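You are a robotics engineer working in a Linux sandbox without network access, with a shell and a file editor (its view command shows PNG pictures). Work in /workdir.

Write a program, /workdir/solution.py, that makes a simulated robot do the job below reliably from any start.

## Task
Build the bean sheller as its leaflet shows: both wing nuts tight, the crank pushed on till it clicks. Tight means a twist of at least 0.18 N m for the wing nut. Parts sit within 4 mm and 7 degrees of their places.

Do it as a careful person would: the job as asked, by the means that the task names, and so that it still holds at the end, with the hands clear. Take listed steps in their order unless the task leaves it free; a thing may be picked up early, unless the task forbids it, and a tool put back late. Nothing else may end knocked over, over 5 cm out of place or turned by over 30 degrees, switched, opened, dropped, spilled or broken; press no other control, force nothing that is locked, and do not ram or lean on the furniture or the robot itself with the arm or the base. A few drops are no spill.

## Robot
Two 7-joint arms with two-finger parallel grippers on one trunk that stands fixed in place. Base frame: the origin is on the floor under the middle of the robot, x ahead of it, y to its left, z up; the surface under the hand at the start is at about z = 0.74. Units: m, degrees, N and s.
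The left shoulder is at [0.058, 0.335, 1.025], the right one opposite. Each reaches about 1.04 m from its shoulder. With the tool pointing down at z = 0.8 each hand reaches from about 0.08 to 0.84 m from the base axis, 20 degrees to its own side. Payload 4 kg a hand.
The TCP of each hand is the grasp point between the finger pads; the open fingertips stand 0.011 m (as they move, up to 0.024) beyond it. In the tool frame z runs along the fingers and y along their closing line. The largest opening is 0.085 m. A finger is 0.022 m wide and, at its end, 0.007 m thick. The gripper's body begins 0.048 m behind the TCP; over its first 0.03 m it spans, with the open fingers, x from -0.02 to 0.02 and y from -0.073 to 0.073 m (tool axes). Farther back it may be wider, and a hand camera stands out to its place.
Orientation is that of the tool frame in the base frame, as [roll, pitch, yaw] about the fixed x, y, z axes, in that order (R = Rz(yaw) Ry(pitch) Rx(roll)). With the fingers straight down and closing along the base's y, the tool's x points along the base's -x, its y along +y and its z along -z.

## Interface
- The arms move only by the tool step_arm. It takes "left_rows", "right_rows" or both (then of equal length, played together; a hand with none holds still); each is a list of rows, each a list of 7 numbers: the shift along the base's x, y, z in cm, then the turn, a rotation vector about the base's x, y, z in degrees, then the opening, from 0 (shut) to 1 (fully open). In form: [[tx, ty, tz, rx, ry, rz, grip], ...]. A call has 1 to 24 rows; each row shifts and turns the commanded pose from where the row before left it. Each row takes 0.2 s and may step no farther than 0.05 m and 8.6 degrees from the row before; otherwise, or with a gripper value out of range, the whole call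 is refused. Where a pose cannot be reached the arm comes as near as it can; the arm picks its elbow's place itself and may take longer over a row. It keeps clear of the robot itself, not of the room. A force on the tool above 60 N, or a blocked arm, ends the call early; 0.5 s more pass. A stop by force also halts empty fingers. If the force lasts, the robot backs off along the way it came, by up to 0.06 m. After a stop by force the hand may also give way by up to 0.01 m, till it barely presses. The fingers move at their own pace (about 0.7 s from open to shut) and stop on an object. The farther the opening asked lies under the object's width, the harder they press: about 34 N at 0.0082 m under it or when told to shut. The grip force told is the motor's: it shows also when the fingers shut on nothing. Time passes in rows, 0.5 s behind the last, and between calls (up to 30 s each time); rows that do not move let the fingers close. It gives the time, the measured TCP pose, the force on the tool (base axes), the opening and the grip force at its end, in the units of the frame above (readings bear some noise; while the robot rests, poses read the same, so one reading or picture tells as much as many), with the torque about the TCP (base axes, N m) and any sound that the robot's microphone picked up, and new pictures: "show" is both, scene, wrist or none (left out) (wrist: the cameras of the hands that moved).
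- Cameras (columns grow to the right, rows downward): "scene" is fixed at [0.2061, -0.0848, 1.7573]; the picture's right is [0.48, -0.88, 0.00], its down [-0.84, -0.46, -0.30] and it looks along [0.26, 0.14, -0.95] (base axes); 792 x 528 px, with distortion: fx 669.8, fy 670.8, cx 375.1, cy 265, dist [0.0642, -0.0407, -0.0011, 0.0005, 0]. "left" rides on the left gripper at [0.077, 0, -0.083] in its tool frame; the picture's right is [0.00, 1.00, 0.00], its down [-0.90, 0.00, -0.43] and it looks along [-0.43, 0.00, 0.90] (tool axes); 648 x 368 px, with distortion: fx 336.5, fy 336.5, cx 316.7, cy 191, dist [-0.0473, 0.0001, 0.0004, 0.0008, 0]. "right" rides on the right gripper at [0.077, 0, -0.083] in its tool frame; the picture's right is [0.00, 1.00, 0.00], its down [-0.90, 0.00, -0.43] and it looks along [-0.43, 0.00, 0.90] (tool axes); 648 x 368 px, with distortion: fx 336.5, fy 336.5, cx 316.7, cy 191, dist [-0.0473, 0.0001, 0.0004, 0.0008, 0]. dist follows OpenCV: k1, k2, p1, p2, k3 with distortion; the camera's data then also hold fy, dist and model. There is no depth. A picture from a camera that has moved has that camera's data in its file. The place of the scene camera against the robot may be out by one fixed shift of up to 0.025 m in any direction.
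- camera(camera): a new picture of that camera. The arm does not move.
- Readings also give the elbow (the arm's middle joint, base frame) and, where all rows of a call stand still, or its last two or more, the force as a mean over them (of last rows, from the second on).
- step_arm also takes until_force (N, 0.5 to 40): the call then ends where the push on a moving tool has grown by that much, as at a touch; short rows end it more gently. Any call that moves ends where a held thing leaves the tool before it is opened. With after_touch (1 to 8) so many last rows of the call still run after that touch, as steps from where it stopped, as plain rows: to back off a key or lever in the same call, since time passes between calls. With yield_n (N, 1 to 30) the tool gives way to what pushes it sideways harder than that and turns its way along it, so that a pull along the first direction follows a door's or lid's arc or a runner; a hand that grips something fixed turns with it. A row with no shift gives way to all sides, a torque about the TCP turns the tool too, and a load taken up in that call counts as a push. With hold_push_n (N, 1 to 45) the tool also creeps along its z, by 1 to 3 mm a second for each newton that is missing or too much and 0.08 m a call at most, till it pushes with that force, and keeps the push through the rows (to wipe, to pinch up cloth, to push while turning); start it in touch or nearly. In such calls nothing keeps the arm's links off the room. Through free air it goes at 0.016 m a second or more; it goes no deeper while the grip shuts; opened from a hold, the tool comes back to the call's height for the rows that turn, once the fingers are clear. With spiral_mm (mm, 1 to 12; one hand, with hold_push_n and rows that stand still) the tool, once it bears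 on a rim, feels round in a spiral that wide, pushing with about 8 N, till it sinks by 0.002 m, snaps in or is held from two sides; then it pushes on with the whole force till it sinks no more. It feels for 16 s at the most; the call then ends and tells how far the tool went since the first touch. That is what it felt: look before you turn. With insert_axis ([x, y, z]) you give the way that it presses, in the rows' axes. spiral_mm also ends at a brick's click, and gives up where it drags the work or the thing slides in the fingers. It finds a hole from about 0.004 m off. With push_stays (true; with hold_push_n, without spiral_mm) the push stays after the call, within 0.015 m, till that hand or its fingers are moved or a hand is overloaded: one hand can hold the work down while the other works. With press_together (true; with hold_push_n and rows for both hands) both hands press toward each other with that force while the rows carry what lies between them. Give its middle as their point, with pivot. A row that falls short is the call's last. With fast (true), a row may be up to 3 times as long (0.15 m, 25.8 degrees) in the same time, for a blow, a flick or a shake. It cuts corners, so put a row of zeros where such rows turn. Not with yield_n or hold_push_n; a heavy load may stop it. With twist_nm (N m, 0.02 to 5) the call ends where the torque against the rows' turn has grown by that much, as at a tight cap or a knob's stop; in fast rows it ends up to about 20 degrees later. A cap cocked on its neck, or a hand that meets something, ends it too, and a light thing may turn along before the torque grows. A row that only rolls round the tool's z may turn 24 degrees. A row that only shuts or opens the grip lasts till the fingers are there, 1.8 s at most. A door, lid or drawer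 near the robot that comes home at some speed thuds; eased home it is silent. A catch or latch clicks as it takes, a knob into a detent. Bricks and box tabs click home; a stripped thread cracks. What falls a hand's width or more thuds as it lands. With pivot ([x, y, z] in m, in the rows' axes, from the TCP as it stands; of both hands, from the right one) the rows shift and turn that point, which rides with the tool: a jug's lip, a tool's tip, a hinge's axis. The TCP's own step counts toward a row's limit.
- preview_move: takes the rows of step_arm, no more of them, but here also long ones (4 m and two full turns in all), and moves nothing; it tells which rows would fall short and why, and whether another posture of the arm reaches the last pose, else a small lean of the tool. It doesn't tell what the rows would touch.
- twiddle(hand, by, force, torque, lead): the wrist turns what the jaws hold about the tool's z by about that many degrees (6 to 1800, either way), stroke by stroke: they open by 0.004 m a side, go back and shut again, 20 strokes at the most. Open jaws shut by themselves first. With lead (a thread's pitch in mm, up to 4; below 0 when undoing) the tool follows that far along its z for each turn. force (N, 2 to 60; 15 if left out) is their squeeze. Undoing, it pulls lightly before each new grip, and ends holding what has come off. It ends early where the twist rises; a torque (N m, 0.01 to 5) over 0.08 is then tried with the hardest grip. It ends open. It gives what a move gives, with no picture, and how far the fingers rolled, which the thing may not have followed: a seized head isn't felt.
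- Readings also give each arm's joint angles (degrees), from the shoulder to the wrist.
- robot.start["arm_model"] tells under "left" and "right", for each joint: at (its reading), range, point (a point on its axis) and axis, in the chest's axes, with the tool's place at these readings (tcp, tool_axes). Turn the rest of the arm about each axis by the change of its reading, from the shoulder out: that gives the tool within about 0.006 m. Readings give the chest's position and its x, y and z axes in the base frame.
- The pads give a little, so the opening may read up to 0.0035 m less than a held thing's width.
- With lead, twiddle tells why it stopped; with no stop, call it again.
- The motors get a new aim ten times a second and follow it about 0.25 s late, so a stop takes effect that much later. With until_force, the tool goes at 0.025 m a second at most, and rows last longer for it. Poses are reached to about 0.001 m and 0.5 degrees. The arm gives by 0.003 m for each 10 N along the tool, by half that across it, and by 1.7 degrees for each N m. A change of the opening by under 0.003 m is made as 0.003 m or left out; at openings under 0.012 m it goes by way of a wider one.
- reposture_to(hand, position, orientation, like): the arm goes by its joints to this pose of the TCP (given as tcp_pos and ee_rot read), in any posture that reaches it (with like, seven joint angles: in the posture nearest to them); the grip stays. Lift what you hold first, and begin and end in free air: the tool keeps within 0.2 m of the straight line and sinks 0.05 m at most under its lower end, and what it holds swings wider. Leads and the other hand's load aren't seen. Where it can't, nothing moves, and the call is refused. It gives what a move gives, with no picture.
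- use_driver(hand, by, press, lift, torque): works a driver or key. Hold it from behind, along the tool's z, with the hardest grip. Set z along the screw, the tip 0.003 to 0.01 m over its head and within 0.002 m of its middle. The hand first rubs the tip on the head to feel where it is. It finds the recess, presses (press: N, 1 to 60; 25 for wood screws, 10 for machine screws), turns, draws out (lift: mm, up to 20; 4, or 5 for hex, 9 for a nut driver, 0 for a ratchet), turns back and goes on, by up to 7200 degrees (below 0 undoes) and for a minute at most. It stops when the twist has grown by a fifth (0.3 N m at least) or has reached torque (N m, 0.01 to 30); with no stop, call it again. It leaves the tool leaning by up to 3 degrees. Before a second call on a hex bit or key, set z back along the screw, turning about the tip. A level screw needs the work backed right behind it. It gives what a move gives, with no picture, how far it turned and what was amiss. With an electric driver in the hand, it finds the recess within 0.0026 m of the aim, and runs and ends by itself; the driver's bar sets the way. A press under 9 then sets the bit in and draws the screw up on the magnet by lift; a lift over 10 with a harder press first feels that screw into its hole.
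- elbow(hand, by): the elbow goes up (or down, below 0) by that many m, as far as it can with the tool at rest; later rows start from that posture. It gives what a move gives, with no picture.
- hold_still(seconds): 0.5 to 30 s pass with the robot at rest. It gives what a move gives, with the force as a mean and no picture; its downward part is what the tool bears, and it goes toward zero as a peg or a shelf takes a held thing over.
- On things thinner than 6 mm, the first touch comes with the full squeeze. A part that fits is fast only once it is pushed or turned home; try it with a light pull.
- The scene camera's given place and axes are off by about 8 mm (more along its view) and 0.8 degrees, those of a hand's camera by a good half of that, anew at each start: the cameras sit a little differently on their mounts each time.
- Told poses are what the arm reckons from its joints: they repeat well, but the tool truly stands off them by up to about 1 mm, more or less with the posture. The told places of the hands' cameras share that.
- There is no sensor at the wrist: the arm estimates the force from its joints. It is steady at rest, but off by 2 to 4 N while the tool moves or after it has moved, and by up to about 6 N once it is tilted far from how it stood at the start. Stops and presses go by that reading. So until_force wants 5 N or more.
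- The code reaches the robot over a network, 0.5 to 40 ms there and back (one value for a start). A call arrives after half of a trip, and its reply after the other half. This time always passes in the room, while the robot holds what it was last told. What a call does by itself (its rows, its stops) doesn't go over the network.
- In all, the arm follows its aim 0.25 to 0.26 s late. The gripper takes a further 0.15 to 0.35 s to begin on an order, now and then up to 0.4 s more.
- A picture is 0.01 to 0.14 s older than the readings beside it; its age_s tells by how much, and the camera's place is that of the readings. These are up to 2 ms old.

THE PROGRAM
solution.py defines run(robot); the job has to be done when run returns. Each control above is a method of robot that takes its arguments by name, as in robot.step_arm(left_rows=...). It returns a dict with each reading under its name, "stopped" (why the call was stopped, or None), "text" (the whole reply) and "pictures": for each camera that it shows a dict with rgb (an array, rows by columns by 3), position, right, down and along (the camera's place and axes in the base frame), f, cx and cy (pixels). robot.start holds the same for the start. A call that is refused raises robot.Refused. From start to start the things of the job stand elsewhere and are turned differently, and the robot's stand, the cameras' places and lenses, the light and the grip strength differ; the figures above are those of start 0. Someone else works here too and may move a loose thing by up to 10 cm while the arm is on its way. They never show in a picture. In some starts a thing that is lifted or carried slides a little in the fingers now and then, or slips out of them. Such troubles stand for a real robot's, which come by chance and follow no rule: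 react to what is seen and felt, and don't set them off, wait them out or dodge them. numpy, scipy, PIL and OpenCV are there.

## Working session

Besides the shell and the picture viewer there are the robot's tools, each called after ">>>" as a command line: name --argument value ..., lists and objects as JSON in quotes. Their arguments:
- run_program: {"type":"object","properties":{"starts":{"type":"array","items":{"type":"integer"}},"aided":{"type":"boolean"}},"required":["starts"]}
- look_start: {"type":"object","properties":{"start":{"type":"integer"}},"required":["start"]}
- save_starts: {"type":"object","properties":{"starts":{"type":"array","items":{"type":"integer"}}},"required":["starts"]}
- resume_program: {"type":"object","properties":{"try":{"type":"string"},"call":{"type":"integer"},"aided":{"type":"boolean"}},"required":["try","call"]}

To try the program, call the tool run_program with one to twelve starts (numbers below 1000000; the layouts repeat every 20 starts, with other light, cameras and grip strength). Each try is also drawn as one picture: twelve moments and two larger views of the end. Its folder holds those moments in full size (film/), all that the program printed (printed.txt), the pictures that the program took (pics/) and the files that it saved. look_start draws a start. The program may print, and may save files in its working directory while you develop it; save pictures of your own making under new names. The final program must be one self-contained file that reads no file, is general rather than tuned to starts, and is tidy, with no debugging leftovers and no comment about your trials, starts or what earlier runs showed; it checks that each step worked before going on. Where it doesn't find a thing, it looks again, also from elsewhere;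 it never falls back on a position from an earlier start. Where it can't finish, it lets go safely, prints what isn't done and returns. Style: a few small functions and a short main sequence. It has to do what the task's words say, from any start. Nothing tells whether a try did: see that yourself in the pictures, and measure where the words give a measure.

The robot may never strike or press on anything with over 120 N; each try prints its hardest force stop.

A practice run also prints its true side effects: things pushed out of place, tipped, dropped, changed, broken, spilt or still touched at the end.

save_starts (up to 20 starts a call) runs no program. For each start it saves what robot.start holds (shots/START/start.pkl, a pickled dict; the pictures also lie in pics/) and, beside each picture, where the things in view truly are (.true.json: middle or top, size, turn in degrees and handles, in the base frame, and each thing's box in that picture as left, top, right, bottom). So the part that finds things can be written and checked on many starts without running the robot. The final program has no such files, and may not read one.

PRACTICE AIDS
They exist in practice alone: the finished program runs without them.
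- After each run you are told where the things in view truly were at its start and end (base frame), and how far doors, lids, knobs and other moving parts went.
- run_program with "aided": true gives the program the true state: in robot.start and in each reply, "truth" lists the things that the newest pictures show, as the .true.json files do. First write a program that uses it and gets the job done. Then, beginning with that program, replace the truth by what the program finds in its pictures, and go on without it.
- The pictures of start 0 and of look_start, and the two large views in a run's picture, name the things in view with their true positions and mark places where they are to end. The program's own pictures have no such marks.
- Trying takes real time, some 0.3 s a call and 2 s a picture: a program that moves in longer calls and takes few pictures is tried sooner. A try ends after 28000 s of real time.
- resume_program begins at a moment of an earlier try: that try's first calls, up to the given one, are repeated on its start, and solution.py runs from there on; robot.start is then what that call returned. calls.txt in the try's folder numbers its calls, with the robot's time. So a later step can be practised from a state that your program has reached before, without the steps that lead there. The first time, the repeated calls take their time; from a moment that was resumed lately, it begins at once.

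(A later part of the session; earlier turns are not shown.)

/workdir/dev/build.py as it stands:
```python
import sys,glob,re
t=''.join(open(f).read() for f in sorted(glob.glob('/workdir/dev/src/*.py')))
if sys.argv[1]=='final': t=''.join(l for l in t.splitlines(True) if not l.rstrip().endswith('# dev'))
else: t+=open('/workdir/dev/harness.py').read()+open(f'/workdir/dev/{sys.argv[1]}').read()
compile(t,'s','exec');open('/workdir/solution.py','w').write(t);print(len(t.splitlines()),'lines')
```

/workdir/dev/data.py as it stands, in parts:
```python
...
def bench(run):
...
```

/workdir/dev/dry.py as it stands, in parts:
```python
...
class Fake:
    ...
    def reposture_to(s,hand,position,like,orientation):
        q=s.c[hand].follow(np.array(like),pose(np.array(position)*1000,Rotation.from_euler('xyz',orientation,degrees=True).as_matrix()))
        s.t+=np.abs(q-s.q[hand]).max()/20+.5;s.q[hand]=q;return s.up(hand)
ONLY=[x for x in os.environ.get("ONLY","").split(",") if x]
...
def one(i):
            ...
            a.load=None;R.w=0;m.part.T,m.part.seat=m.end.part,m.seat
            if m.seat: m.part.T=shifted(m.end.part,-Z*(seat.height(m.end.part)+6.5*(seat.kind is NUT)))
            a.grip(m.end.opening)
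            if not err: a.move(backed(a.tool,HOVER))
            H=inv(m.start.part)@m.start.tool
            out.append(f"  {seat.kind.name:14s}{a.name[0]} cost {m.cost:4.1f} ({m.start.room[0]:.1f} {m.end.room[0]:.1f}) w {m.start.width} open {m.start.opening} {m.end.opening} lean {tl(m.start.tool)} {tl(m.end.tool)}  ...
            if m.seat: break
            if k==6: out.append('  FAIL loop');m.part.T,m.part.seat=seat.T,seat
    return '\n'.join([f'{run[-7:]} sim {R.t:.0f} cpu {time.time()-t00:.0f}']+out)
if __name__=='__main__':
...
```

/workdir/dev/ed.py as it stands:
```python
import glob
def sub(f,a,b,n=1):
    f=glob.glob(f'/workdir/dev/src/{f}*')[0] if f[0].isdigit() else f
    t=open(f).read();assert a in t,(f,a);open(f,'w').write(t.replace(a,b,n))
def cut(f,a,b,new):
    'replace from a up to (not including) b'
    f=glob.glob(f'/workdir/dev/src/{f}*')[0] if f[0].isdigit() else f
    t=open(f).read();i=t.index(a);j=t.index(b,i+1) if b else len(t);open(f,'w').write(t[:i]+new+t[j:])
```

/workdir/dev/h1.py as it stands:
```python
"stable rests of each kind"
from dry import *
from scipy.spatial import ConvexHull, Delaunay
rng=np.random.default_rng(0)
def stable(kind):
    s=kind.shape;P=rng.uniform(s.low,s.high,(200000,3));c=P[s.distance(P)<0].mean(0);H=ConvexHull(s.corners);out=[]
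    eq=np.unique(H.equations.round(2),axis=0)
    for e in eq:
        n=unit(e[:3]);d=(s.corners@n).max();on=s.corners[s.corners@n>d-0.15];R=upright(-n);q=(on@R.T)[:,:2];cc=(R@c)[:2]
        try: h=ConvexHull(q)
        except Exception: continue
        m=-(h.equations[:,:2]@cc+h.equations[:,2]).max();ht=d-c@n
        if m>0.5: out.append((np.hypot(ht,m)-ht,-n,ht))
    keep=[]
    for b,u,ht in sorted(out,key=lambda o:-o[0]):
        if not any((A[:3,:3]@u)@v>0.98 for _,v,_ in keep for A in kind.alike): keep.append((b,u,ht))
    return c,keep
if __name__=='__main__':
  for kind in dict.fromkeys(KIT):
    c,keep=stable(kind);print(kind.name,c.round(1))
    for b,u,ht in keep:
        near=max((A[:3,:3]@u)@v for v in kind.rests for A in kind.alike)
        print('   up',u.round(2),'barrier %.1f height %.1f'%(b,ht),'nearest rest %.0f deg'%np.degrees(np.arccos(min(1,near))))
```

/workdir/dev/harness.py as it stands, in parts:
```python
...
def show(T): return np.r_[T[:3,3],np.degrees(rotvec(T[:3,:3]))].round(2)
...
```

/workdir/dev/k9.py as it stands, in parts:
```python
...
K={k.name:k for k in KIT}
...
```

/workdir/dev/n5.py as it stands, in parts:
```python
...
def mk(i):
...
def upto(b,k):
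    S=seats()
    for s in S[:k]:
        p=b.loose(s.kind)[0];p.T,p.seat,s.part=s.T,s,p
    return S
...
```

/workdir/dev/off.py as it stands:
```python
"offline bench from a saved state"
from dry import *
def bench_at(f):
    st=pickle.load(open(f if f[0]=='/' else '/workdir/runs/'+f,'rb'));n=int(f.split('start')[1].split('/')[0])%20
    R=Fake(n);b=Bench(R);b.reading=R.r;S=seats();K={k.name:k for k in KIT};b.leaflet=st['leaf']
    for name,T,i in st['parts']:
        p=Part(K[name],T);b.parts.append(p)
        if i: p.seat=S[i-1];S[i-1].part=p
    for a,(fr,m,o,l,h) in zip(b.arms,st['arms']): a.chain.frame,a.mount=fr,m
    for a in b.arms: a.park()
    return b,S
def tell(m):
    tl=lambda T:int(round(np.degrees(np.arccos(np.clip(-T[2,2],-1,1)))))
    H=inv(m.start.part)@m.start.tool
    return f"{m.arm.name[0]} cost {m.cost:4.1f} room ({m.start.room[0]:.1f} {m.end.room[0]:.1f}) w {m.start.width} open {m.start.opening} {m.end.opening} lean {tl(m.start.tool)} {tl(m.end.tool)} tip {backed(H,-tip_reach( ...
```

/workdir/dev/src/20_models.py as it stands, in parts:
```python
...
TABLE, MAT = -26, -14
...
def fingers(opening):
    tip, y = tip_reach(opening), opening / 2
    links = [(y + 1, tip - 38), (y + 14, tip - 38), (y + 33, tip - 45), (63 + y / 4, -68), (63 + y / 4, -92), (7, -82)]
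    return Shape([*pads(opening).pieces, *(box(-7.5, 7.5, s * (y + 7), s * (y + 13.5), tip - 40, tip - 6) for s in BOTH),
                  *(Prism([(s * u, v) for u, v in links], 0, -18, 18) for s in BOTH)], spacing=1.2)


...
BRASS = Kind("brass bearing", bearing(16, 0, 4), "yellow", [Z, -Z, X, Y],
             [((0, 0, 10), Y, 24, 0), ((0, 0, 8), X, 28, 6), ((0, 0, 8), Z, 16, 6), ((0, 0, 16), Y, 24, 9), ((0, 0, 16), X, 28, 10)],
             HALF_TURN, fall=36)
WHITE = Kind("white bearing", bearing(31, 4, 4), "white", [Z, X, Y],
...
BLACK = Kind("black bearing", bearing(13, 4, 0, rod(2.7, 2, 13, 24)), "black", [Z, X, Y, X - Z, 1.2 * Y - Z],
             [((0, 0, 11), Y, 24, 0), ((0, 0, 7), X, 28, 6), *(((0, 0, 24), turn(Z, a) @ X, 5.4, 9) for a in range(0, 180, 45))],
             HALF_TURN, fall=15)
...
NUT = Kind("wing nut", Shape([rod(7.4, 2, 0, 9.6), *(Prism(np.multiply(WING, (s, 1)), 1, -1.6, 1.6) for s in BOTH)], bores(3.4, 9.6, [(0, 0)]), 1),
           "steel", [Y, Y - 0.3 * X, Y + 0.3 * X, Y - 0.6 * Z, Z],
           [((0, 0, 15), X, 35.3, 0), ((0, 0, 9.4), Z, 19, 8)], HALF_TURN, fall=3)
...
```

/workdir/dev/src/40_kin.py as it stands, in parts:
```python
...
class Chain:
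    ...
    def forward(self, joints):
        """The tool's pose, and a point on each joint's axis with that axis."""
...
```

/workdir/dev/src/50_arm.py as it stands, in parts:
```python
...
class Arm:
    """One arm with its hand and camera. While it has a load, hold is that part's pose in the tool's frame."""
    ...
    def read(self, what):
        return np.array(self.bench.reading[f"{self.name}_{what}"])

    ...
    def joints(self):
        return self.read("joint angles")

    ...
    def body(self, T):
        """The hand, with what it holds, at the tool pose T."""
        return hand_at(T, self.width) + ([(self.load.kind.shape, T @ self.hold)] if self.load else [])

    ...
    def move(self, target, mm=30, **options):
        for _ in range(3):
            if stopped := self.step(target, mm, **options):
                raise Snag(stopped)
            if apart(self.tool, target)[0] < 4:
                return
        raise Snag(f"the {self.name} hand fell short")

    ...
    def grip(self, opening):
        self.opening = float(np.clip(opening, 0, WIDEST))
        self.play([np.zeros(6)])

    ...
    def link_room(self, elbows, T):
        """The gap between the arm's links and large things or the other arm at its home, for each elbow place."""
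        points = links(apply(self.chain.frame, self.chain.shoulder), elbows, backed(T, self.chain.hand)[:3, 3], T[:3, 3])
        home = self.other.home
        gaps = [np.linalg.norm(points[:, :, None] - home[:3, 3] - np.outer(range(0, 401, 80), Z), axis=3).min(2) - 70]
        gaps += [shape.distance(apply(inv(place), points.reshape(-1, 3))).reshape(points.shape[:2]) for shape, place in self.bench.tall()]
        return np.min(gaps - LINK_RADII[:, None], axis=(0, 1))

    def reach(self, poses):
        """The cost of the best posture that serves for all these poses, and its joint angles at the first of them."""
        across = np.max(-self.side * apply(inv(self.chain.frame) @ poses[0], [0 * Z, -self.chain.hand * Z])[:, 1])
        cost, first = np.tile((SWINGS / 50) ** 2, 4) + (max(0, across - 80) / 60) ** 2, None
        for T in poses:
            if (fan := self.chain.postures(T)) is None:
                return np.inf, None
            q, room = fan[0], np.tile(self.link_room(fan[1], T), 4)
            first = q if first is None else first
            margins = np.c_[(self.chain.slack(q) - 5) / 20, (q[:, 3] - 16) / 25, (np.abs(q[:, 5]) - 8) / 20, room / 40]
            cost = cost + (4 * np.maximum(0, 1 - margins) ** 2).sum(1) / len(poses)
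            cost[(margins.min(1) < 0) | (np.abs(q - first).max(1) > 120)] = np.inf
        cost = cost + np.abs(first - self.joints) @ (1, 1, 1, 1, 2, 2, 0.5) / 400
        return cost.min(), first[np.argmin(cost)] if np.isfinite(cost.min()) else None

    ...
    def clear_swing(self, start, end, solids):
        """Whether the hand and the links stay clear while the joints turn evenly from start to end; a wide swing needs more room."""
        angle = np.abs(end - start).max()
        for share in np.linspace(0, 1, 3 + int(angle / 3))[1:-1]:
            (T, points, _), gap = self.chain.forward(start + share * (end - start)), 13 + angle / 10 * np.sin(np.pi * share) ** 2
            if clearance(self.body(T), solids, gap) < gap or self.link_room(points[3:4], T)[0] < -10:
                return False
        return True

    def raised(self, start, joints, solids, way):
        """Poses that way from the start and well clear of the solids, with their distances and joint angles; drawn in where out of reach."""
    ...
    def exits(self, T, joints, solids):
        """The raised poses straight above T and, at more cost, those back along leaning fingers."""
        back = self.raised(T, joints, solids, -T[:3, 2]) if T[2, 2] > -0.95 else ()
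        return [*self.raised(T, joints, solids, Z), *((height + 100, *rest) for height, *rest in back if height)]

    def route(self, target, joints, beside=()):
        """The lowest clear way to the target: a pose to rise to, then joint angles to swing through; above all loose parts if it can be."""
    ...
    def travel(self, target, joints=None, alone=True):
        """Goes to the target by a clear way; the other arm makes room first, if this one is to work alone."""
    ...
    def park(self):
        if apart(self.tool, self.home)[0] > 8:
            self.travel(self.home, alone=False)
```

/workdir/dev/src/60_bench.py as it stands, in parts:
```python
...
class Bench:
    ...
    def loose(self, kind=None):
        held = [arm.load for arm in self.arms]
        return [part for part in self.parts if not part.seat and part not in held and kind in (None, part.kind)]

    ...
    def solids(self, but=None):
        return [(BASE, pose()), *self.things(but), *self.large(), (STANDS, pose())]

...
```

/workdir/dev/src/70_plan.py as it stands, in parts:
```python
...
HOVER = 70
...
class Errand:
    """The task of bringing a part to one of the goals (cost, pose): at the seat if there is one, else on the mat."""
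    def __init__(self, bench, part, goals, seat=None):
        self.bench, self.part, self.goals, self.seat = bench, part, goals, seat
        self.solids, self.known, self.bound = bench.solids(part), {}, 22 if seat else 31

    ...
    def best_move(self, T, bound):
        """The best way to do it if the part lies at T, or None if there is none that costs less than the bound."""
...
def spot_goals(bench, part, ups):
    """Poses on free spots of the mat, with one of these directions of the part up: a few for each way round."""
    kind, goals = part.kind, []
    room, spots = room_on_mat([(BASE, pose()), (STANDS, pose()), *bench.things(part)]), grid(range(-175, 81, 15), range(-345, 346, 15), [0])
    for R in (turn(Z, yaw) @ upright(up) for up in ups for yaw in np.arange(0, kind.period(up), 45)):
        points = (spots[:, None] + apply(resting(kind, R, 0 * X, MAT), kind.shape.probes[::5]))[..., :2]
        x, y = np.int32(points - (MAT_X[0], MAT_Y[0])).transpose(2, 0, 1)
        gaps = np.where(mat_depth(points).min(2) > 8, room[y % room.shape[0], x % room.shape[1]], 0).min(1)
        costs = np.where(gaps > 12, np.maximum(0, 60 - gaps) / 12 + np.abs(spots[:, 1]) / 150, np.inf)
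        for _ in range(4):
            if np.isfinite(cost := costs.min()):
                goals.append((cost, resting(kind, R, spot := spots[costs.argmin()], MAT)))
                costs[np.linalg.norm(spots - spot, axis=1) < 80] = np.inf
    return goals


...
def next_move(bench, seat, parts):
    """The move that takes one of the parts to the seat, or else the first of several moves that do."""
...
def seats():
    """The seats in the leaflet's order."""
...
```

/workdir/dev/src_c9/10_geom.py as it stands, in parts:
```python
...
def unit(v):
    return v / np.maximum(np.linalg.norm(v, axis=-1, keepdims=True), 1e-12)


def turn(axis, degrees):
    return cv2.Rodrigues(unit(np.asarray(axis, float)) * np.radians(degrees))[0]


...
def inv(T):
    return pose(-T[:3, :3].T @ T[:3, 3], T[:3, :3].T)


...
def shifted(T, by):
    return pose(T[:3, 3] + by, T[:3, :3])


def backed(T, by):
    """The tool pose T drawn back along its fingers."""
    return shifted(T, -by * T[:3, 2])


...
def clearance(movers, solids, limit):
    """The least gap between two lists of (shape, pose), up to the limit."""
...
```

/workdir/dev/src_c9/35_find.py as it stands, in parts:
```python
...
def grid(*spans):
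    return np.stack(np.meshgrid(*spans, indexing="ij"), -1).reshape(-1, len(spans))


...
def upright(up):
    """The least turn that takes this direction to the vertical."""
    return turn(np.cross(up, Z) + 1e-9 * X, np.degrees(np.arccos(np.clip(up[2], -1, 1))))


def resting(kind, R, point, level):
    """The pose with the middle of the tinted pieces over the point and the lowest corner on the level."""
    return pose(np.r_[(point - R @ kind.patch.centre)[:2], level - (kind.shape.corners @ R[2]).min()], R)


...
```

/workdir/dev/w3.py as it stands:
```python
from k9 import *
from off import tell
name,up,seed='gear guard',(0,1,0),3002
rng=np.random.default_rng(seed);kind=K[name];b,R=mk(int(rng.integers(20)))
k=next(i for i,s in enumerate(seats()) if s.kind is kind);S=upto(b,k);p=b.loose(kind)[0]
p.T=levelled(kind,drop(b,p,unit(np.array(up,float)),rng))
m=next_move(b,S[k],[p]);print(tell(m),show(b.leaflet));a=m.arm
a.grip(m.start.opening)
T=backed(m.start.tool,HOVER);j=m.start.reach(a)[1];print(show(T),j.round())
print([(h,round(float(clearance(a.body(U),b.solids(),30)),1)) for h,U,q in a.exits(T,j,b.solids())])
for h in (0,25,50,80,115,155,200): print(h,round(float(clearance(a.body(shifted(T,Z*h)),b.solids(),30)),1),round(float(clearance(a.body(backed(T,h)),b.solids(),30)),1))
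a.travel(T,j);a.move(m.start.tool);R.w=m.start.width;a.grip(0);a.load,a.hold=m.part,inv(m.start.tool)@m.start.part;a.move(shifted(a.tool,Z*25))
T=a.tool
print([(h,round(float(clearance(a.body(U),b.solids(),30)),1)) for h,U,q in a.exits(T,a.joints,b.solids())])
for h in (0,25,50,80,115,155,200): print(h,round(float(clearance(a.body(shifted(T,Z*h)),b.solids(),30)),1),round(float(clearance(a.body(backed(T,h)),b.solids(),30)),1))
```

```bash
cd /workdir/dev; export OMP_NUM_THREADS=1; cat > p_c10b.py <<'E'
from ed import *
sub('50','''        """The raised poses straight above T and, at more cost, those back along leaning fingers."""
        back = self.raised(T, joints, solids, -T[:3, 2]) if T[2, 2] > -0.95 else ()
        return [*self.raised(T, joints, solids, Z), *((height + 100, *rest) for height, *rest in back if height)]
''','''        """The raised poses straight above T and, at more cost, those back along leaning fingers; else slantwise ones."""
        back = self.raised(T, joints, solids, -T[:3, 2]) if T[2, 2] > -0.95 else ()
        plain = [*self.raised(T, joints, solids, Z), *((height + 100, *rest) for height, *rest in back if height)]
        return plain or [way for aside in (-X, Y, -Y) for way in self.raised(T, joints, solids, unit(Z + aside / 2))]
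''')
E
python3 p_c10b.py; python3 w3.py | tail -9 | head -2; (python3 k9.py 3 bearing buffer > a.txt 2>&1; python3 dry.py $(seq 0 19) > dry.txt 2>&1) & sleep 560; cat a.txt
```

```text
200 30.0 30.0
[(80, 22.9), (115, 30.0), (155, 30.0), (200, 30.0), (250, 30.0), (50, 16.4), (80, 25.8), (115, 30.0), (155, 30.0), (200, 30.0), (250, 30.0)]
ok   red buffer [0. 0. 1.] #0 at [ -11. -383.   -6.] yaw 6: r c7 w16 0>0 SEAT 1s
ok   red buffer [0. 0. 1.] #1 at [ 144. -316.  -18.] yaw -18: r c10 w16 15>15 SEAT 2s
ok   red buffer [0. 0. 1.] #2 at [  -6. -321.   -6.] yaw 33: r c10 w16 15>15 SEAT 2s
ok   red buffer [1. 0. 0.] #1000 at [  38. -246.   -6.] yaw 163: r c12 w16 45>45 [0. 0. 1.] 10s | l c7 w16 0>0 SEAT 1s
ok   red buffer [1. 0. 0.] #1001 at [ -33. -414.  -18.] yaw 155: r c19 w16 0>0 [0. 1. 0.] 70s | r c12 w16 45>45 [0. 0. 1.] 11s | r c8 w16 0>0 SEAT 2s
ok   red buffer [1. 0. 0.] #1002 at [  73. -147.   -6.] yaw -130: r c14 w16 30>60 [0. 0. 1.] 13s | l c7 w16 0>0 SEAT 1s
ok   brass bearing [0. 0. 1.] #0 at [  81. -207.   -6.] yaw -142: r c8 w24 0>0 SEAT 2s
ok   brass bearing [0. 0. 1.] #1 at [  85. -188.   -6.] yaw -18: r c12 w28 0>0 [0. 0. 1.] 22s | l c7 w24 0>0 SEAT 2s
ok   brass bearing [0. 0. 1.] #2 at [  -2. -160.   -6.] yaw -123: l c8 w24 0>0 SEAT 3s
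FAIL brass bearing [-0. -0. -1.] #1000 at [  78. -155.   -6.] yaw 73: ROUGH brass bearing 2 up [ 0.  0. -1.] | ROUGH wing nut 3 up [0. 1. 0.] | ROUGH pod pan 2 up [0. 0. 1.] | NOWAY
FAIL brass bearing [-0. -0. -1.] #1001 at [  47. -384.   -6.] yaw -133: ROUGH brass bearing 2 up [ 0.  0. -1.] | ROUGH pod pan 1 up [0. 0. 1.] | NOWAY
FAIL brass bearing [-0. -0. -1.] #1002 at [  28. -306.   -6.] yaw 67: ROUGH brass bearing 2 up [ 0. -0. -1.] | ROUGH black bearing 2 up [0. 0. 1.] | ROUGH white bearing 1 up [0. 0. 1.] | ROUGH crank 1 up [0. 0. 1.] | ROUGH black bearing 1 up [0. 0. 1.] | ROUGH red buffer 2 up [0. 0. 1.] | NOWAY
ok   brass bearing [1. 0. 0.] #2000 at [  85. -217.   -0.] yaw -88: r c10 w24 0>0 [-1. -0.  0.] 15s | l c14 w24 45>45 SEAT 3s
ok   brass bearing [1. 0. 0.] #2001 at [  12. -117.   -0.] yaw 76: r c19 w16 15>15 [1. 0. 0.] 17s | l c14 w24 45>45 SEAT 4s
ok   brass bearing [1. 0. 0.] #2002 at [  54. -112.   -0.] yaw 138: r c16 w24 45>45 SEAT 7s
ok   brass bearing [0. 1. 0.] #3000 at [  43. -311.   -2.] yaw -139: ROUGH brass bearing 1 up [0. 1. 0.] | l c24 w28 30>60 [0. 0. 1.] 10s | l c8 w24 0>0 SEAT 2s
ok   brass bearing [0. 1. 0.] #3001 at [  60. -278.   -2.] yaw 136: r c23 w28 30>60 [0. 0. 1.] 8s | l c7 w24 0>0 SEAT 2s
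ok   brass bearing [0. 1. 0.] #3002 at [  26. -121.   -2.] yaw 150: r c29 w16 30>60 [1. 0. 0.] 36s | r c15 w24 30>60 SEAT 7s
ok   black bearing [0. 0. 1.] #0 at [  62. -323.   -2.] yaw 6: r c6 w24 0>0 SEAT 2s
ok   black bearing [0. 0. 1.] #1 at [  57. -233.   -2.] yaw -62: l c8 w24 15>15 SEAT 3s
ok   black bearing [0. 0. 1.] #2 at [   5. -251.   -2.] yaw 33: l c8 w24 0>0 SEAT 3s
ok   black bearing [1. 0. 0.] #1000 at [  45. -195.   -0.] yaw 163: r c15 w24 45>45 SEAT 5s
ok   black bearing [1. 0. 0.] #1001 at [  -9. -370.   -0.] yaw 39: r c18 w24 60>30 SEAT 6s
ok   black bearing [1. 0. 0.] #1002 at [  21. -110.   -0.] yaw -130: r c19 w24 45>45 SEAT 6s
ok   black bearing [0. 1. 0.] #2000 at [  52. -257.   -2.] yaw -178: r c30 w28 0>0 [ 0. -1.  0.] 38s | l c22 w5.4 45>45 [0. 0. 1.] 7s | r c5 w24 0>0 SEAT 1s
ok   black bearing [0. 1. 0.] #2001 at [ 104. -277.   -2.] yaw -14: r c23 w28 30>60 [0. 0. 1.] 9s | l c5 w24 0>0 SEAT 1s
ok   black bearing [0. 1. 0.] #2002 at [  98. -273.   -2.] yaw 54: r c28 w28 0>0 [ 0. -1.  0.] 40s | r c21 w5.4 45>45 [0. 0. 1.] 8s | l c5 w24 0>0 SEAT 1s
ok   black bearing [ 0.7  0.  -0.7] #3000 at [  36. -150.   -3.] yaw -110: r c16 w24 15>30 [-1. -0.  0.] 39s | r c15 w24 60>30 SEAT 6s
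ok   black bearing [ 0.7  0.  -0.7] #3001 at [  69. -263.   -3.] yaw 79: r c15 w24 15>30 [-1. -0.  0.] 41s | r c14 w24 45>45 SEAT 4s
ok   black bearing [ 0.7  0.  -0.7] #3002 at [  87. -206.   -3.] yaw -30: r c15 w24 15>30 [-1. -0.  0.] 38s | r c16 w24 45>45 SEAT 4s
```

```bash
cd /workdir/dev; export OMP_NUM_THREADS=1; cat > w4.py <<'E'
from k9 import *
from off import tell
name,up,seed='brass bearing',(0,0,-1),1002
rng=np.random.default_rng(seed);kind=K[name];b,R=mk(int(rng.integers(20)))
k=next(i for i,s in enumerate(seats()) if s.kind is kind);S=upto(b,k);p=b.loose(kind)[0]
p.T=resting(kind,turn(X,180),np.array([-130.,0,0]),MAT)
b.parts=[q for q in b.parts if q is p or np.linalg.norm(q.centre-p.centre)>100]
for upto_ in (X,Y,-X):
    e=Errand(b,p,[(0,resting(kind,turn(Z,y)@upright(upto_),np.array([-130.,0,0]),MAT)@A) for y in range(0,360,45) for A in kind.alike]);t=time.time()
    m=e.best_move(p.T,60);print(upto_,m and tell(m),time.time()-t)
for g in kind.grips: print(g)
E
python3 w4.py; cat a.txt | tail -n +34
```

```text
[1. 0. 0.] None 0.3192768096923828
[0. 1. 0.] r cost 22.1 room (2.0 1.6) w 28 open 44 44 lean 60 30 tip [0. 6. 6.] end part [-138.     0.    -2.   -69.3   69.3  -69.3] tool z [ 0.5  -0.   -0.87] x [-0.87 -0.   -0.5 ] seat False 0.5833315849304199
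[-1. -0. -0.] None 0.1577165126800537
((0, 0, 10), array([0., 1., 0.]), 24, 0)
((0, 0, 8), array([1., 0., 0.]), 28, 6)
((0, 0, 8), array([0., 0., 1.]), 16, 6)
((0, 0, 16), array([0., 1., 0.]), 24, 9)
((0, 0, 16), array([1., 0., 0.]), 28, 10)
```

```bash
sleep 500; cd /workdir/dev; cat a.txt | tail -n +31; grep -c "" dry.txt; grep "SNAG\|FAIL\|LIMIT\|ROUGH" dry.txt; grep "^start\|^_start" dry.txt
```

```text
FAIL black bearing [ 0.   0.8 -0.6] #4000 at [ 151. -298.  -16.] yaw -89: ROUGH black bearing 1 up [ 0.   0.8 -0.6] | ROUGH pod pan 2 up [0. 0. 1.] | ROUGH wing nut 3 up [0. 1. 0.] | NOWAY
ok   black bearing [ 0.   0.8 -0.6] #4001 at [ 110. -305.   -4.] yaw 20: r c30 w28 25>15 [ 0. -1.  0.] 37s | l c22 w5.4 45>45 [0. 0. 1.] 7s | l c5 w24 0>0 SEAT 1s
FAIL black bearing [ 0.   0.8 -0.6] #4002 at [ -30. -333.   -4.] yaw -69: ROUGH black bearing 1 up [ 0.   0.8 -0.6] | ROUGH pod pan 3 up [0. 0. 1.] | NOWAY
ok   white bearing [0. 0. 1.] #0 at [  -1. -434.  -10.] yaw 6: r c3 w24 0>0 SEAT 1s
ok   white bearing [0. 0. 1.] #1 at [ 103. -372.    2.] yaw -18: r c5 w24 15>15 SEAT 2s
ok   white bearing [0. 0. 1.] #2 at [  52. -152.    2.] yaw 33: l c3 w24 0>0 SEAT 1s
ok   white bearing [1. 0. 0.] #1000 at [ 164. -225.  -12.] yaw 163: r c14 w24 45>45 SEAT 9s
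ok   white bearing [1. 0. 0.] #1001 at [ 108. -286.   -0.] yaw 5: r c13 w24 45>45 SEAT 8s
ok   white bearing [1. 0. 0.] #1002 at [  -6. -228.   -0.] yaw -130: r c14 w24 45>45 SEAT 13s
ok   white bearing [0. 1. 0.] #2000 at [ 171. -287.  -14.] yaw -178: r c18 w28 30>60 [ 0. -0. -1.] 5s | l c2 w24 0>0 SEAT 1s
ok   white bearing [0. 1. 0.] #2001 at [  65. -199.   -2.] yaw -1: r c17 w28 30>60 [ 0.  0. -1.] 5s | l c2 w24 0>0 SEAT 1s
ok   white bearing [0. 1. 0.] #2002 at [ 145. -174.  -14.] yaw 54: r c30 w28 0>0 [ 0. -1.  0.] 32s | r c17 w28 30>60 [ 0.  0. -1.] 5s | l c2 w24 0>0 SEAT 1s
247
  ROUGH white bearing r cost 1.3 room (np.float32(0.21475029), np.float64(44.12688113118028)) w 28.1 lean 0 z [-0.  0. -1.] tip [-0. -8.  1.] to [-175.   60.   -2.] up [-0.  1. -0.] 28.2s 
  ROUGH gear guard l cost 1.8 room (0, np.float64(43.95156048173686)) w 28.0 lean 20 z [ 0.3  -0.17 -0.94] tip [-6. -1. 42.] to [-175.    0.    8.] up [-1.  0.  0.] 27.8s 
_start6 sim 557 cpu 33
start20 sim 558 cpu 30
start21 sim 705 cpu 84
start22 sim 592 cpu 65
start23 sim 660 cpu 98
start24 sim 608 cpu 60
start25 sim 635 cpu 35
start27 sim 646 cpu 61
start28 sim 624 cpu 94
start29 sim 734 cpu 104
```

```bash
sleep 400; cd /workdir/dev; grep "SNAG\|FAIL\|LIMIT" dry.txt; grep "^start\|^_start" dry.txt | tr '\n' ';'; grep -B3 -A4 ROUGH dry.txt | cut -c1-200; pgrep -f dry.py
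```

```text
  wing nut      r cost 16.3 (2.2 1.7) w 35.3 open 51.3 51.3 lean 0 0 tip [-0. -5. 16.] spot [-165.   -0.] 6.0s SNAG no clear way for the right hand
_start6 sim 557 cpu 33;start20 sim 558 cpu 30;start21 sim 705 cpu 84;start22 sim 592 cpu 65;start23 sim 660 cpu 98;start24 sim 608 cpu 60;start25 sim 635 cpu 35;start27 sim 646 cpu 61;start28 sim 624 cpu 94;start29 sim 734 cpu 104;start30 sim 594 cpu 99;start31 sim 688 cpu 89;start32 sim 646 cpu 58;start33 sim 657 cpu 58;start34 sim 796 cpu 192;start35 sim 595 cpu 71;start36 sim 580 cpu 46;start37 sim 569 cpu 40;start38 sim 555 cpu 35;start39 sim 653 cpu 46;  brass bearing l cost  7.5 (0.0 0.0) w 24 open 40 40 lean 1 0 tip [0. 0. 5.] fall 27 1.5s 
  black roller  l cost  0.7 (0.0 0.0) w 30 open 46 46 lean 1 0 tip [  0.   6. -14.] fall 0 0.7s 
  white bearing r cost  5.2 (0.0 0.7) w 24 open 40 40 lean 15 15 tip [ 4.  0. 13.] fall 0 3.2s 
  ROUGH white bearing r cost 1.3 room (np.float32(0.21475029), np.float64(44.12688113118028)) w 28.1 lean 0 z [-0.  0. -1.] tip [-0. -8.  1.] to [-175.   60.   -2.] up [-0.  1. -0.] 28.2s 
  white bearing r cost 17.0 (0.7 0.0) w 28 open 44 44 lean 30 60 tip [-0.  5. 18.] spot [-175.   60.] 3.9s 
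  white bearing l cost  2.0 (0.0 0.0) w 24 open 40 40 lean 0 0 tip [ 0. -0. 18.] fall 0 1.0s 
  white roller  l cost  0.6 (0.0 0.0) w 30 open 46 46 lean 0 0 tip [  0.   6. -14.] fall 0 0.9s 
  black bearing l cost  9.1 (2.2 0.7) w 24 open 33 40 lean 15 15 tip [ 1. -0.  6.] fall 9 5.7s 
--
  wing nut      l cost 16.4 (2.2 1.9) w 35.3 open 51.3 51.3 lean 0 0 tip [-0. -5. 16.] spot [-165.   -0.] 4.8s 
  wing nut      r cost 11.5 (2.2 1.2) w 35.3 open 51.3 51.3 lean 45 45 tip [-0. -0.  8.] spot [-175.    0.] 1.3s 
  wing nut      l cost  1.8 (0.0 0.0) w 35.3 open 51.3 51.3 lean 0 0 tip [ 0. -0.  6.] fall 0 0.5s 
  ROUGH gear guard l cost 1.8 room (0, np.float64(43.95156048173686)) w 28.0 lean 20 z [ 0.3  -0.17 -0.94] tip [-6. -1. 42.] to [-175.    0.    8.] up [-1.  0.  0.] 27.8s 
  gear guard    r cost 13.9 (0.0 0.0) w 26 open 42 42 lean 30 60 tip [-2. -3. 96.] spot [-175.    3.] 2.2s 
  gear guard    l cost  0.7 (0.0 0.0) w 44 open 60 60 lean 0 0 tip [ 0. -2. 84.] fall 0 0.3s 
  crank         r cost  9.4 (0.0 2.7) w 6 open 22 22 lean 0 45 tip [-25. -19.  -3.] fall 0 1.2s 
start30 sim 594 cpu 99
--
  wing nut      r cost 15.7 (2.2 1.8) w 35.3 open 51.3 51.3 lean 0 1 tip [ 0. -5. 16.] spot [-168.  -97.] 11.0s 
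  wing nut      r cost 11.0 (2.2 1.2) w 35.3 open 51.3 51.3 lean 45 45 tip [-0. -0.  8.] spot [-175.  -90.] 2.1s 
  wing nut      l cost  2.0 (0.0 0.0) w 35.3 open 51.3 51.3 lean 0 0 tip [ 0. -0.  6.] fall 0 0.5s 
  ROUGH wing nut r cost 2.7 room (np.float32(0.95617485), np.float64(47.32276852735686)) w 31.3 lean 0 z [ 0. -0. -1.] tip [-10.   1.   4.] to [-175.    0.   -4.] up [0.5 0.8 0.4] 8.0s 
  wing nut      l cost 16.4 (2.2 0.3) w 35.3 open 51.3 51.3 lean 45 24 tip [-1. -2.  7.] spot [-175.    0.] 1.0s 
  wing nut      r cost  1.5 (0.0 0.0) w 35.3 open 51.3 51.3 lean 0 0 tip [ 0. -0.  6.] fall 0 0.3s 
  gear guard    l cost 24.8 (1.9 0.2) w 44 open 60 60 lean 44 45 tip [ -0.   0. 108.] spot [-175.   55.] 26.5s 
  gear guard    r cost 11.7 (0.9 0.0) w 44 open 60 60 lean 30 60 tip [ 0.  3. 95.] spot [-177.  -88.] 2.7s 
--
  wing nut      r cost 15.7 (2.2 2.2) w 35.3 open 51.3 51.3 lean 0 0 tip [-0. -6. 16.] spot [-168.    7.] 4.3s 
  wing nut      l cost 11.4 (2.2 1.2) w 35.3 open 51.3 51.3 lean 45 45 tip [-0. -0.  8.] spot [-175.    0.] 1.5s 
  wing nut      r cost  1.7 (0.0 0.0) w 35.3 open 51.3 51.3 lean 0 0 tip [ 0. -0.  6.] fall 0 0.5s 
  ROUGH gear guard l cost 5.8 room (0, np.float64(31.094556916391184)) w 15.1 lean 20 z [-0.   -0.34 -0.94] tip [-20.   3.   4.] to [-175.    0.   -1.] up [ 0. -1.  0.] 26.7s 
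  gear guard    l cost 13.1 (0.0 0.0) w 44 open 60 60 lean 60 30 tip [ 0. -2. 87.] spot [-173.    2.] 3.5s 
  gear guard    l cost  0.8 (0.0 0.0) w 44 open 60 60 lean 0 0 tip [-0. -2. 84.] fall 0 0.3s 
  crank         r cost  9.5 (0.0 2.7) w 6 open 22 22 lean 0 45 tip [-25. -19.  -3.] fall 0 1.2s 
start33 sim 657 cpu 58
--
  side frame    l cost  1.6 (0.0 0.0) w 60 open 76 76 lean 0 0 tip [-0. -0. 91.] fall 0 0.4s 
  side frame    l cost  1.6 (0.0 0.0) w 60 open 76 76 lean 0 0 tip [ 0. -0. 91.] fall 0 0.4s 
  brass bearing r cost  7.5 (0.0 2.2) w 24 open 40 40 lean 1 0 tip [-4. -0.  6.] fall 3 1.7s 
  ROUGH brass bearing r cost 2.5 room (np.float32(1.0120554), np.float64(34.60245280665852)) w 18.6 lean 0 z [-0.  0. -1.] tip [-14.  -1.  11.] to [-175.  135.   -2.] up [0. 1. 0.] 32.9s 
  brass bearing r cost 22.1 (0.7 0.0) w 28 open 44 44 lean 30 60 tip [-0.  5. 13.] spot [-175.  135.] 7.9s 
  brass bearing r cost  7.7 (0.0 0.0) w 24 open 40 40 lean 0 0 tip [ 0. -0.  4.] fall 27 1.6s 
  black roller  l cost  0.9 (0.0 0.0) w 30 open 46 46 lean 1 0 tip [  0.   6. -14.] fall 0 0.9s 
  white bearing r cost  2.5 (0.0 0.7) w 24 open 40 40 lean 0 0 tip [-0. -0. 13.] fall 3 20.7s 
```

```bash
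cd /workdir/dev; grep -n "SNAG" dry.txt; grep -n "^start\|^_start" dry.txt | tr '\n' ';'; grep -B4 -A4 SNAG dry.txt | cut -c1-200; cat > p_c10c.py <<'E'
from ed import *
sub('70','grid(range(-175, 81, 15), range(-345, 346, 15), [0])','grid(range(-160, 81, 15), range(-345, 346, 15), [0])')
sub('70','22 if seat else 31','(22 if seat else 31) + 12 * part.moved')
sub('20','''[((0, 0, 10), Y, 24, 0), ((0, 0, 8), X, 28, 6), ((0, 0, 8), Z, 16, 6), ((0, 0, 16), Y, 24, 9), ((0, 0, 16), X, 28, 10)],
             HALF_TURN, fall=36)''','''[((0, 0, 10), Y, 24, 0), ((0, 0, 8), X, 28, 6), ((0, 0, 8), Z, 16, 6), ((0, 0, 16), Y, 24, 9), ((0, 0, 16), X, 28, 10),
              ((0, 0, 2), Y, 24, 6)], HALF_TURN, fall=36)''')
E
python3 p_c10c.py; export OMP_NUM_THREADS=1; python3 w4.py
```

```text
467:  wing nut      r cost 16.3 (2.2 1.7) w 35.3 open 51.3 51.3 lean 0 0 tip [-0. -5. 16.] spot [-165.   -0.] 6.0s SNAG no clear way for the right hand
1:_start6 sim 557 cpu 33;23:start20 sim 558 cpu 30;45:start21 sim 705 cpu 84;72:start22 sim 592 cpu 65;97:start23 sim 660 cpu 98;122:start24 sim 608 cpu 60;147:start25 sim 635 cpu 35;171:start27 sim 646 cpu 61;196:start28 sim 624 cpu 94;220:start29 sim 734 cpu 104;248:start30 sim 594 cpu 99;272:start31 sim 688 cpu 89;299:start32 sim 646 cpu 58;324:start33 sim 657 cpu 58;347:start34 sim 796 cpu 192;377:start35 sim 595 cpu 71;402:start36 sim 580 cpu 46;426:start37 sim 569 cpu 40;449:start38 sim 555 cpu 35;472:start39 sim 653 cpu 46;  feed chute    l cost  1.3 (0.0 0.1) w 56 open 72 72 lean 0 0 tip [-0.  0. 48.] fall 0 0.5s 
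  top plate     l cost  9.9 (1.3 0.0) w 56 open 72 72 lean 30 30 tip [-0. -4. -2.] fall 0 1.3s 
  wing nut      r cost 11.5 (2.2 1.2) w 35.3 open 51.3 51.3 lean 45 45 tip [-0.  0.  8.] spot [-175.    0.] 4.2s 
  wing nut      l cost  1.9 (0.0 0.0) w 35.3 open 51.3 51.3 lean 0 0 tip [ 0. -0.  6.] fall 0 0.6s 
  wing nut      r cost 16.3 (2.2 1.7) w 35.3 open 51.3 51.3 lean 0 0 tip [-0. -5. 16.] spot [-165.   -0.] 6.0s SNAG no clear way for the right hand
  wing nut      r cost 11.3 (2.2 1.2) w 35.3 open 51.3 51.3 lean 45 45 tip [-0. -0.  8.] spot [-175.    0.] 2.1s 
  wing nut      l cost  1.9 (0.0 0.0) w 35.3 open 51.3 51.3 lean 0 0 tip [ 0. -0.  6.] fall 0 0.6s 
  gear guard    l cost  0.7 (0.0 0.0) w 44 open 60 60 lean 0 0 tip [ 0. -2. 84.] fall 0 0.2s 
  crank         r cost 13.8 (0.0 2.7) w 6 open 22 22 lean 0 45 tip [-25. -19.  -3.] fall 0 1.8s 
[1. 0. 0.] r cost 16.0 room (0.0 0.0) w 24 open 40 40 lean 45 45 tip [4. 0. 6.] end part [-138.    -0.    -0.1   -0.    90.    -0. ] tool z [ 0.71 -0.   -0.71] x [0.71 0.   0.71] seat False 0.8418896198272705
[0. 1. 0.] r cost 22.1 room (2.0 1.6) w 28 open 44 44 lean 60 30 tip [0. 6. 6.] end part [-138.     0.    -2.   -69.3   69.3  -69.3] tool z [ 0.5  -0.   -0.87] x [-0.87 -0.   -0.5 ] seat False 0.35619306564331055
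[-1. -0. -0.] r cost 16.0 room (0.0 0.0) w 24 open 40 40 lean 45 45 tip [4. 0. 6.] end part [-138.     0.    -0.1    0.    90.     0. ] tool z [ 0.71 -0.   -0.71] x [ 0.71 -0.    0.71] seat False 0.6835510730743408
((0, 0, 10), array([0., 1., 0.]), 24, 0)
((0, 0, 8), array([1., 0., 0.]), 28, 6)
((0, 0, 8), array([0., 0., 1.]), 16, 6)
((0, 0, 16), array([0., 1., 0.]), 24, 9)
((0, 0, 16), array([1., 0., 0.]), 28, 10)
((0, 0, 2), array([0., 1., 0.]), 24, 6)
```

```bash
cd /workdir/dev; export OMP_NUM_THREADS=1; cat > w5.py <<'E'
from k9 import *
from off import tell
b,R=mk(18);S=upto(b,15)
for p in b.loose(NUT):
    m=next_move(b,S[15],[p]);print(show(p.T),tell(m));a=m.arm
    def ex(T,j):
        print('  exits',show(T),j.round(),[(h,round(float(clearance(a.body(U),b.solids(),30)),1)) for h,U,q in a.exits(T,j,b.solids())])
    a.grip(m.start.opening)
    T=backed(m.start.tool,HOVER);j=m.start.reach(a)[1];ex(T,j);print(a.route(T,j) is not None)
    a.travel(T,j);a.move(m.start.tool);R.w=m.start.width;a.grip(0);a.load,a.hold=m.part,inv(m.start.tool)@m.start.part;a.move(shifted(a.tool,Z*25))
    ex(a.tool,a.joints);top=shifted(m.end.tool,Z*30);j=a.reach([top,m.end.tool])[1];ex(top,j);w=a.route(top,j);print(w and [q.round() for q in w[1]])
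    a.load=None;R.w=0;a.grip(85);a.park()
E
python3 w5.py
```

```text
[ -16.  -168.3   -6.8   90.     5.8    5.4] r cost 11.5 room (2.2 1.2) w 35.3 open 51.3 51.3 lean 45 45 tip [-0.  0.  8.] end part [-160.    0.  -14.    0.    0.   90.] tool z [ 0.71  0.   -0.71] x [0.71 0.   0.71] seat False
  exits [  -6.8 -242.1   59.4 -107.8   95.2   44.7] [-12.  44.   0. 111. -53.  57. -28.] [(0, 30.0), (25, 30.0), (50, 30.0), (80, 30.0), (115, 30.0), (155, 30.0), (200, 30.0), (250, 30.0), (125, 30.0), (150, 30.0), (180, 30.0), (215, 30.0), (255, 30.0), (300, 30.0), (350, 30.0)]
True
  exits [ -12.9 -193.    34.9 -107.8   95.2   44.7] [ -8.  46.  -4. 114. -59.  50. -26.] [(0, 24.8), (25, 30.0), (50, 30.0), (80, 30.0), (115, 30.0), (155, 30.0), (200, 30.0), (250, 30.0), (125, 30.0), (150, 30.0), (180, 30.0), (215, 30.0), (255, 30.0), (300, 30.0), (350, 30.0)]
  exits [-176.8   -0.1   40.9 -166.1   -0.4  -69. ] [  90.   44.    0.  122. -104.  -47.   20.] [(0, 30.0), (25, 30.0), (50, 30.0), (80, 30.0), (115, 30.0), (155, 30.0), (200, 30.0), (250, 30.0), (125, 30.0), (150, 30.0), (180, 30.0), (215, 30.0), (255, 30.0), (300, 30.0), (350, 30.0)]
[array([  86.,   18.,   -6.,  112., -126.,  -65.,   58.])]
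[ -55.  -382.6   -7.1   81.7  -45.6  -45.3] r cost 15.9 room (2.2 1.7) w 35.3 open 51.3 51.3 lean 0 0 tip [-0. -5. 16.] end part [-150.4   -0.    -6.6   69.3  -69.3  -69.3] tool z [-0.  0. -1.] x [-1. -0.  0.] seat False
  exits [ -68.6 -391.    81.2  -49.1  173.2    0. ] [  -4.   21.    0.  125.    0.   34. -145.] [(0, 30.0), (25, 30.0), (50, 30.0), (80, 30.0), (115, 30.0), (155, 30.0), (200, 30.0), (250, 30.0)]
True
  exits [ -68.6 -391.    36.2   49.1 -173.2   -0. ] [  -4.   28.    0.  128.   -0.   25. -144.] [(0, 24.4), (25, 30.0), (50, 30.0), (80, 30.0), (115, 30.0), (155, 30.0), (200, 30.0), (250, 30.0)]
  exits [-166.3   -0.    41.8    0.  -179.7   -0. ] [ 58.  35.   0. 107.  -0.  37. 122.] [(0, 30.0), (25, 30.0), (50, 30.0), (80, 30.0), (115, 30.0), (155, 30.0), (200, 30.0), (250, 30.0)]
[array([ 58.,  22.,   0.,  96.,  -0.,  63., 122.])]
```

```bash
cd /workdir/dev; export OMP_NUM_THREADS=1; sed -i 's/grid(range(-160, 81, 15)/grid(range(-175, 81, 15)/' src/70_plan.py; cat > w6.py <<'E'
import dry
from dry import *
_route=Arm.route
def route(self,target,joints,beside=()):
    w=_route(self,target,joints,beside)
    if w is None:
        solids=[*self.bench.solids(),*beside];A=self.exits(self.tool,self.joints,solids);B=self.exits(target,joints,solids)
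        print('NOWAY',self.name,show(self.tool),self.joints.round(),'->',show(target),joints.round(),[h for h,*_ in A],[h for h,*_ in B],bool(self.load))
        if A and B:
            q0,q1=max(A,key=lambda e:e[1][2,3])[2],max(B,key=lambda e:e[1][2,3])[2]
            for q in np.linspace(q0,q1,12):
                T,p,_=self.chain.forward(q);print('   ',show(T)[:3],q.round(),round(float(clearance(self.body(T),solids,60))),round(self.link_room(p[3:4],T)[0]))
    return w
Arm.route=route
print(one(18)[-900:])
E
python3 w6.py; sed -i 's/grid(range(-175, 81, 15)/grid(range(-160, 81, 15)/' src/70_plan.py
```

```text
NOWAY right [ -68.6 -391.    36.2   49.1 -173.2   -0. ] [ 147.  -32.  147.  129. -143.  -29.    2.] -> [-181.3   -0.    41.8    0.  -179.7   -0. ] [-140.  -38.  151.  109. -153.  -40.  -85.] [0, 25, 50, 80, 115, 155] [0, 25, 50, 80, 115, 155, 200, 250] True
    [ -68.6 -391.   191.2] [ 127.  -12.  126.  116. -168.  -57.   25.] 60 145
    [-103.9 -541.1  200.3] [ 102.  -13.  127.  114. -168.  -59.   17.] 44 24
    [-207.2 -662.5  209.4] [  76.  -13.  129.  111. -168.  -61.    8.] -26 -55
    [-359.  -725.1  218.5] [  51.  -14.  130.  108. -168.  -63.   -1.] -60 -89
    [-527.4 -711.2  227.7] [  25.  -15.  131.  105. -168.  -65.   -9.] -51 -75
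    [-674.7 -619.7  237. ] [   0.  -15.  132.  103. -168.  -67.  -18.] -19 -39
    [-766.4 -467.3  246.2] [ -25.  -16.  133.  100. -168.  -69.  -27.] 60 99
    [-778.8 -285.9  255.4] [ -51.  -17.  134.   97. -168.  -71.  -35.] 60 211
    [-705.7 -115.1  264.6] [ -76.  -17.  136.   94. -168.  -73.  -44.] 60 218
    [-560.     6.2  273.8] [-101.  -18.  137.   92. -168.  -75.  -52.] 60 221
    [-371.6   48.6  282.8] [-127.  -19.  138.   89. -168.  -78.  -61.] 60 218
    [-181.3   -0.   291.8] [-152.  -19.  139.   86. -168.  -80.  -70.] 60 202
an 0 0 tip [-0.  0. 48.] fall 0 0.6s 
  top plate     l cost  9.9 (1.3 0.0) w 56 open 72 72 lean 30 30 tip [-0. -4. -2.] fall 0 1.2s 
  wing nut      r cost 11.5 (2.2 1.2) w 35.3 open 51.3 51.3 lean 45 45 tip [-0.  0.  8.] spot [-175.    0.] 3.7s 
  wing nut      l cost  1.9 (0.0 0.0) w 35.3 open 51.3 51.3 lean 0 0 tip [ 0. -0.  6.] fall 0 0.6s 
  wing nut      r cost 16.3 (2.2 1.7) w 35.3 open 51.3 51.3 lean 0 0 tip [-0. -5. 16.] spot [-165.   -0.] 5.9s SNAG no clear way for the right hand
  wing nut      r cost 11.3 (2.2 1.2) w 35.3 open 51.3 51.3 lean 45 45 tip [-0. -0.  8.] spot [-175.    0.] 2.1s 
  wing nut      l cost  1.9 (0.0 0.0) w 35.3 open 51.3 51.3 lean 0 0 tip [ 0. -0.  6.] fall 0 0.6s 
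  gear guard    l cost  0.7 (0.0 0.0) w 44 open 60 60 lean 0 0 tip [ 0. -2. 84.] fall 0 0.2s 
  crank         r cost 13.8 (0.0 2.7) w 6 open 22 22 lean 0 45 tip [-25. -19.  -3.] fall 0 1.7s 
```

```bash
cd /workdir/dev; export OMP_NUM_THREADS=1; cat > p_c10d.py <<'E'
from ed import *
sub('50','''        cost = cost + np.abs(first - self.joints) @ (1, 1, 1, 1, 2, 2, 0.5) / 400
''','''        cost = cost + np.abs(first - self.joints) @ (1, 1, 1, 1, 2, 2, 0.5) / 400 + (np.maximum(0, np.abs(first[:, 0]) - 105) / 15) ** 2
''')
sub('50','''            if clearance(self.body(T), solids, gap) < gap or self.link_room(points[3:4], T)[0] < -10:
''','''            if (inv(self.chain.frame) @ T)[0, 3] < 80 or clearance(self.body(T), solids, gap) < gap or self.link_room(points[3:4], T)[0] < -10:
''')
E
python3 p_c10d.py
python3 - <<'E'
import re
t=open('dry.py').read()
t=t.replace("""        s.t+=np.abs(q-s.q[hand]).max()/20+.5;""","""        s.m=np.maximum(getattr(s,'m',0),np.abs(q));s.k=getattr(s,'k',0)+1;s.t+=np.abs(q-s.q[hand]).max()/20+.5;""").replace("cpu {time.time()-t00:.0f}'","cpu {time.time()-t00:.0f} swings {R.k} max {R.m.round()}'")
open('dry.py','w').write(t)
E
cat > w7.py <<'E'
from k9 import *
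jobs=[('brass bearing',(0,0,-1),s) for s in (1000,1001,1002,1003)]+[('black bearing',tuple(BLACK.rests[4]),s) for s in (4000,4002,4003,4004)]
from multiprocessing import Pool
cv2.setNumThreads(1)
with Pool(2) as p:
    for t in p.imap(case,jobs): print(t,flush=True)
E
timeout 570 python3 w7.py
```

```text
ok   brass bearing [ 0  0 -1] #1000 at [  78. -155.   -6.] yaw 73: r c26 w24 45>45 [1. 0. 0.] 30s | l c15 w24 45>45 SEAT 4s
ok   brass bearing [ 0  0 -1] #1001 at [  47. -384.   -6.] yaw -133: ROUGH brass bearing 2 up [ 0.  0. -1.] | r c26 w24 45>45 [-1. -0.  0.] 39s | r c14 w24 30>60 SEAT 4s
ok   brass bearing [ 0  0 -1] #1002 at [  28. -306.   -6.] yaw 67: r c25 w24 45>45 [-1. -0.  0.] 32s | r c15 w24 45>45 SEAT 5s
ok   brass bearing [ 0  0 -1] #1003 at [ 193. -273.  -18.] yaw 41: r c27 w24 45>45 [1. 0. 0.] 32s | r c14 w24 30>60 SEAT 3s
ok   black bearing [ 0.   0.8 -0.6] #4000 at [ 151. -298.  -16.] yaw -89: ROUGH black bearing 1 up [ 0.   0.8 -0.6] | r c33 w28 10>30 [0. 1. 0.] 35s | r c22 w5.4 60>30 [0. 0. 1.] 11s | l c5 w24 0>0 SEAT 1s
ok   black bearing [ 0.   0.8 -0.6] #4002 at [ -30. -333.   -4.] yaw -69: ROUGH black bearing 1 up [ 0.   0.8 -0.6] | l c32 w28 10>30 [0. 1. 0.] 31s | l c21 w5.4 45>45 [0. 0. 1.] 6s | r c5 w24 0>0 SEAT 1s
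ok   black bearing [ 0.   0.8 -0.6] #4003 at [  -7. -345.   -4.] yaw -169: ROUGH black bearing 1 up [ 0.   0.8 -0.6] | l c32 w28 10>30 [0. 1. 0.] 29s | l c21 w5.4 45>45 [0. 0. 1.] 6s | r c5 w24 0>0 SEAT 1s
ok   black bearing [ 0.   0.8 -0.6] #4004 at [  89. -119.   -4.] yaw 57: ROUGH black bearing 2 up [ 0.   0.8 -0.6] | r c33 w28 10>30 [0. 1. 0.] 32s | r c22 w5.4 45>45 [0. 0. 1.] 7s | l c5 w24 0>0 SEAT 1s
```

```bash
cd /workdir/dev; python3 build.py e12.py; sed -n '1538,1541p' ../runs/027_start72/calls.txt; grep "== saved 15" ../runs/027_start72/log.txt
```

```text
2084 lines
1538 4600.6 s reposture_to
1539 4600.6 s camera
1540 4602.2 s step_arm
1541 4610.1 s step_arm
[1541 4602s] == saved 15 wing nut
```

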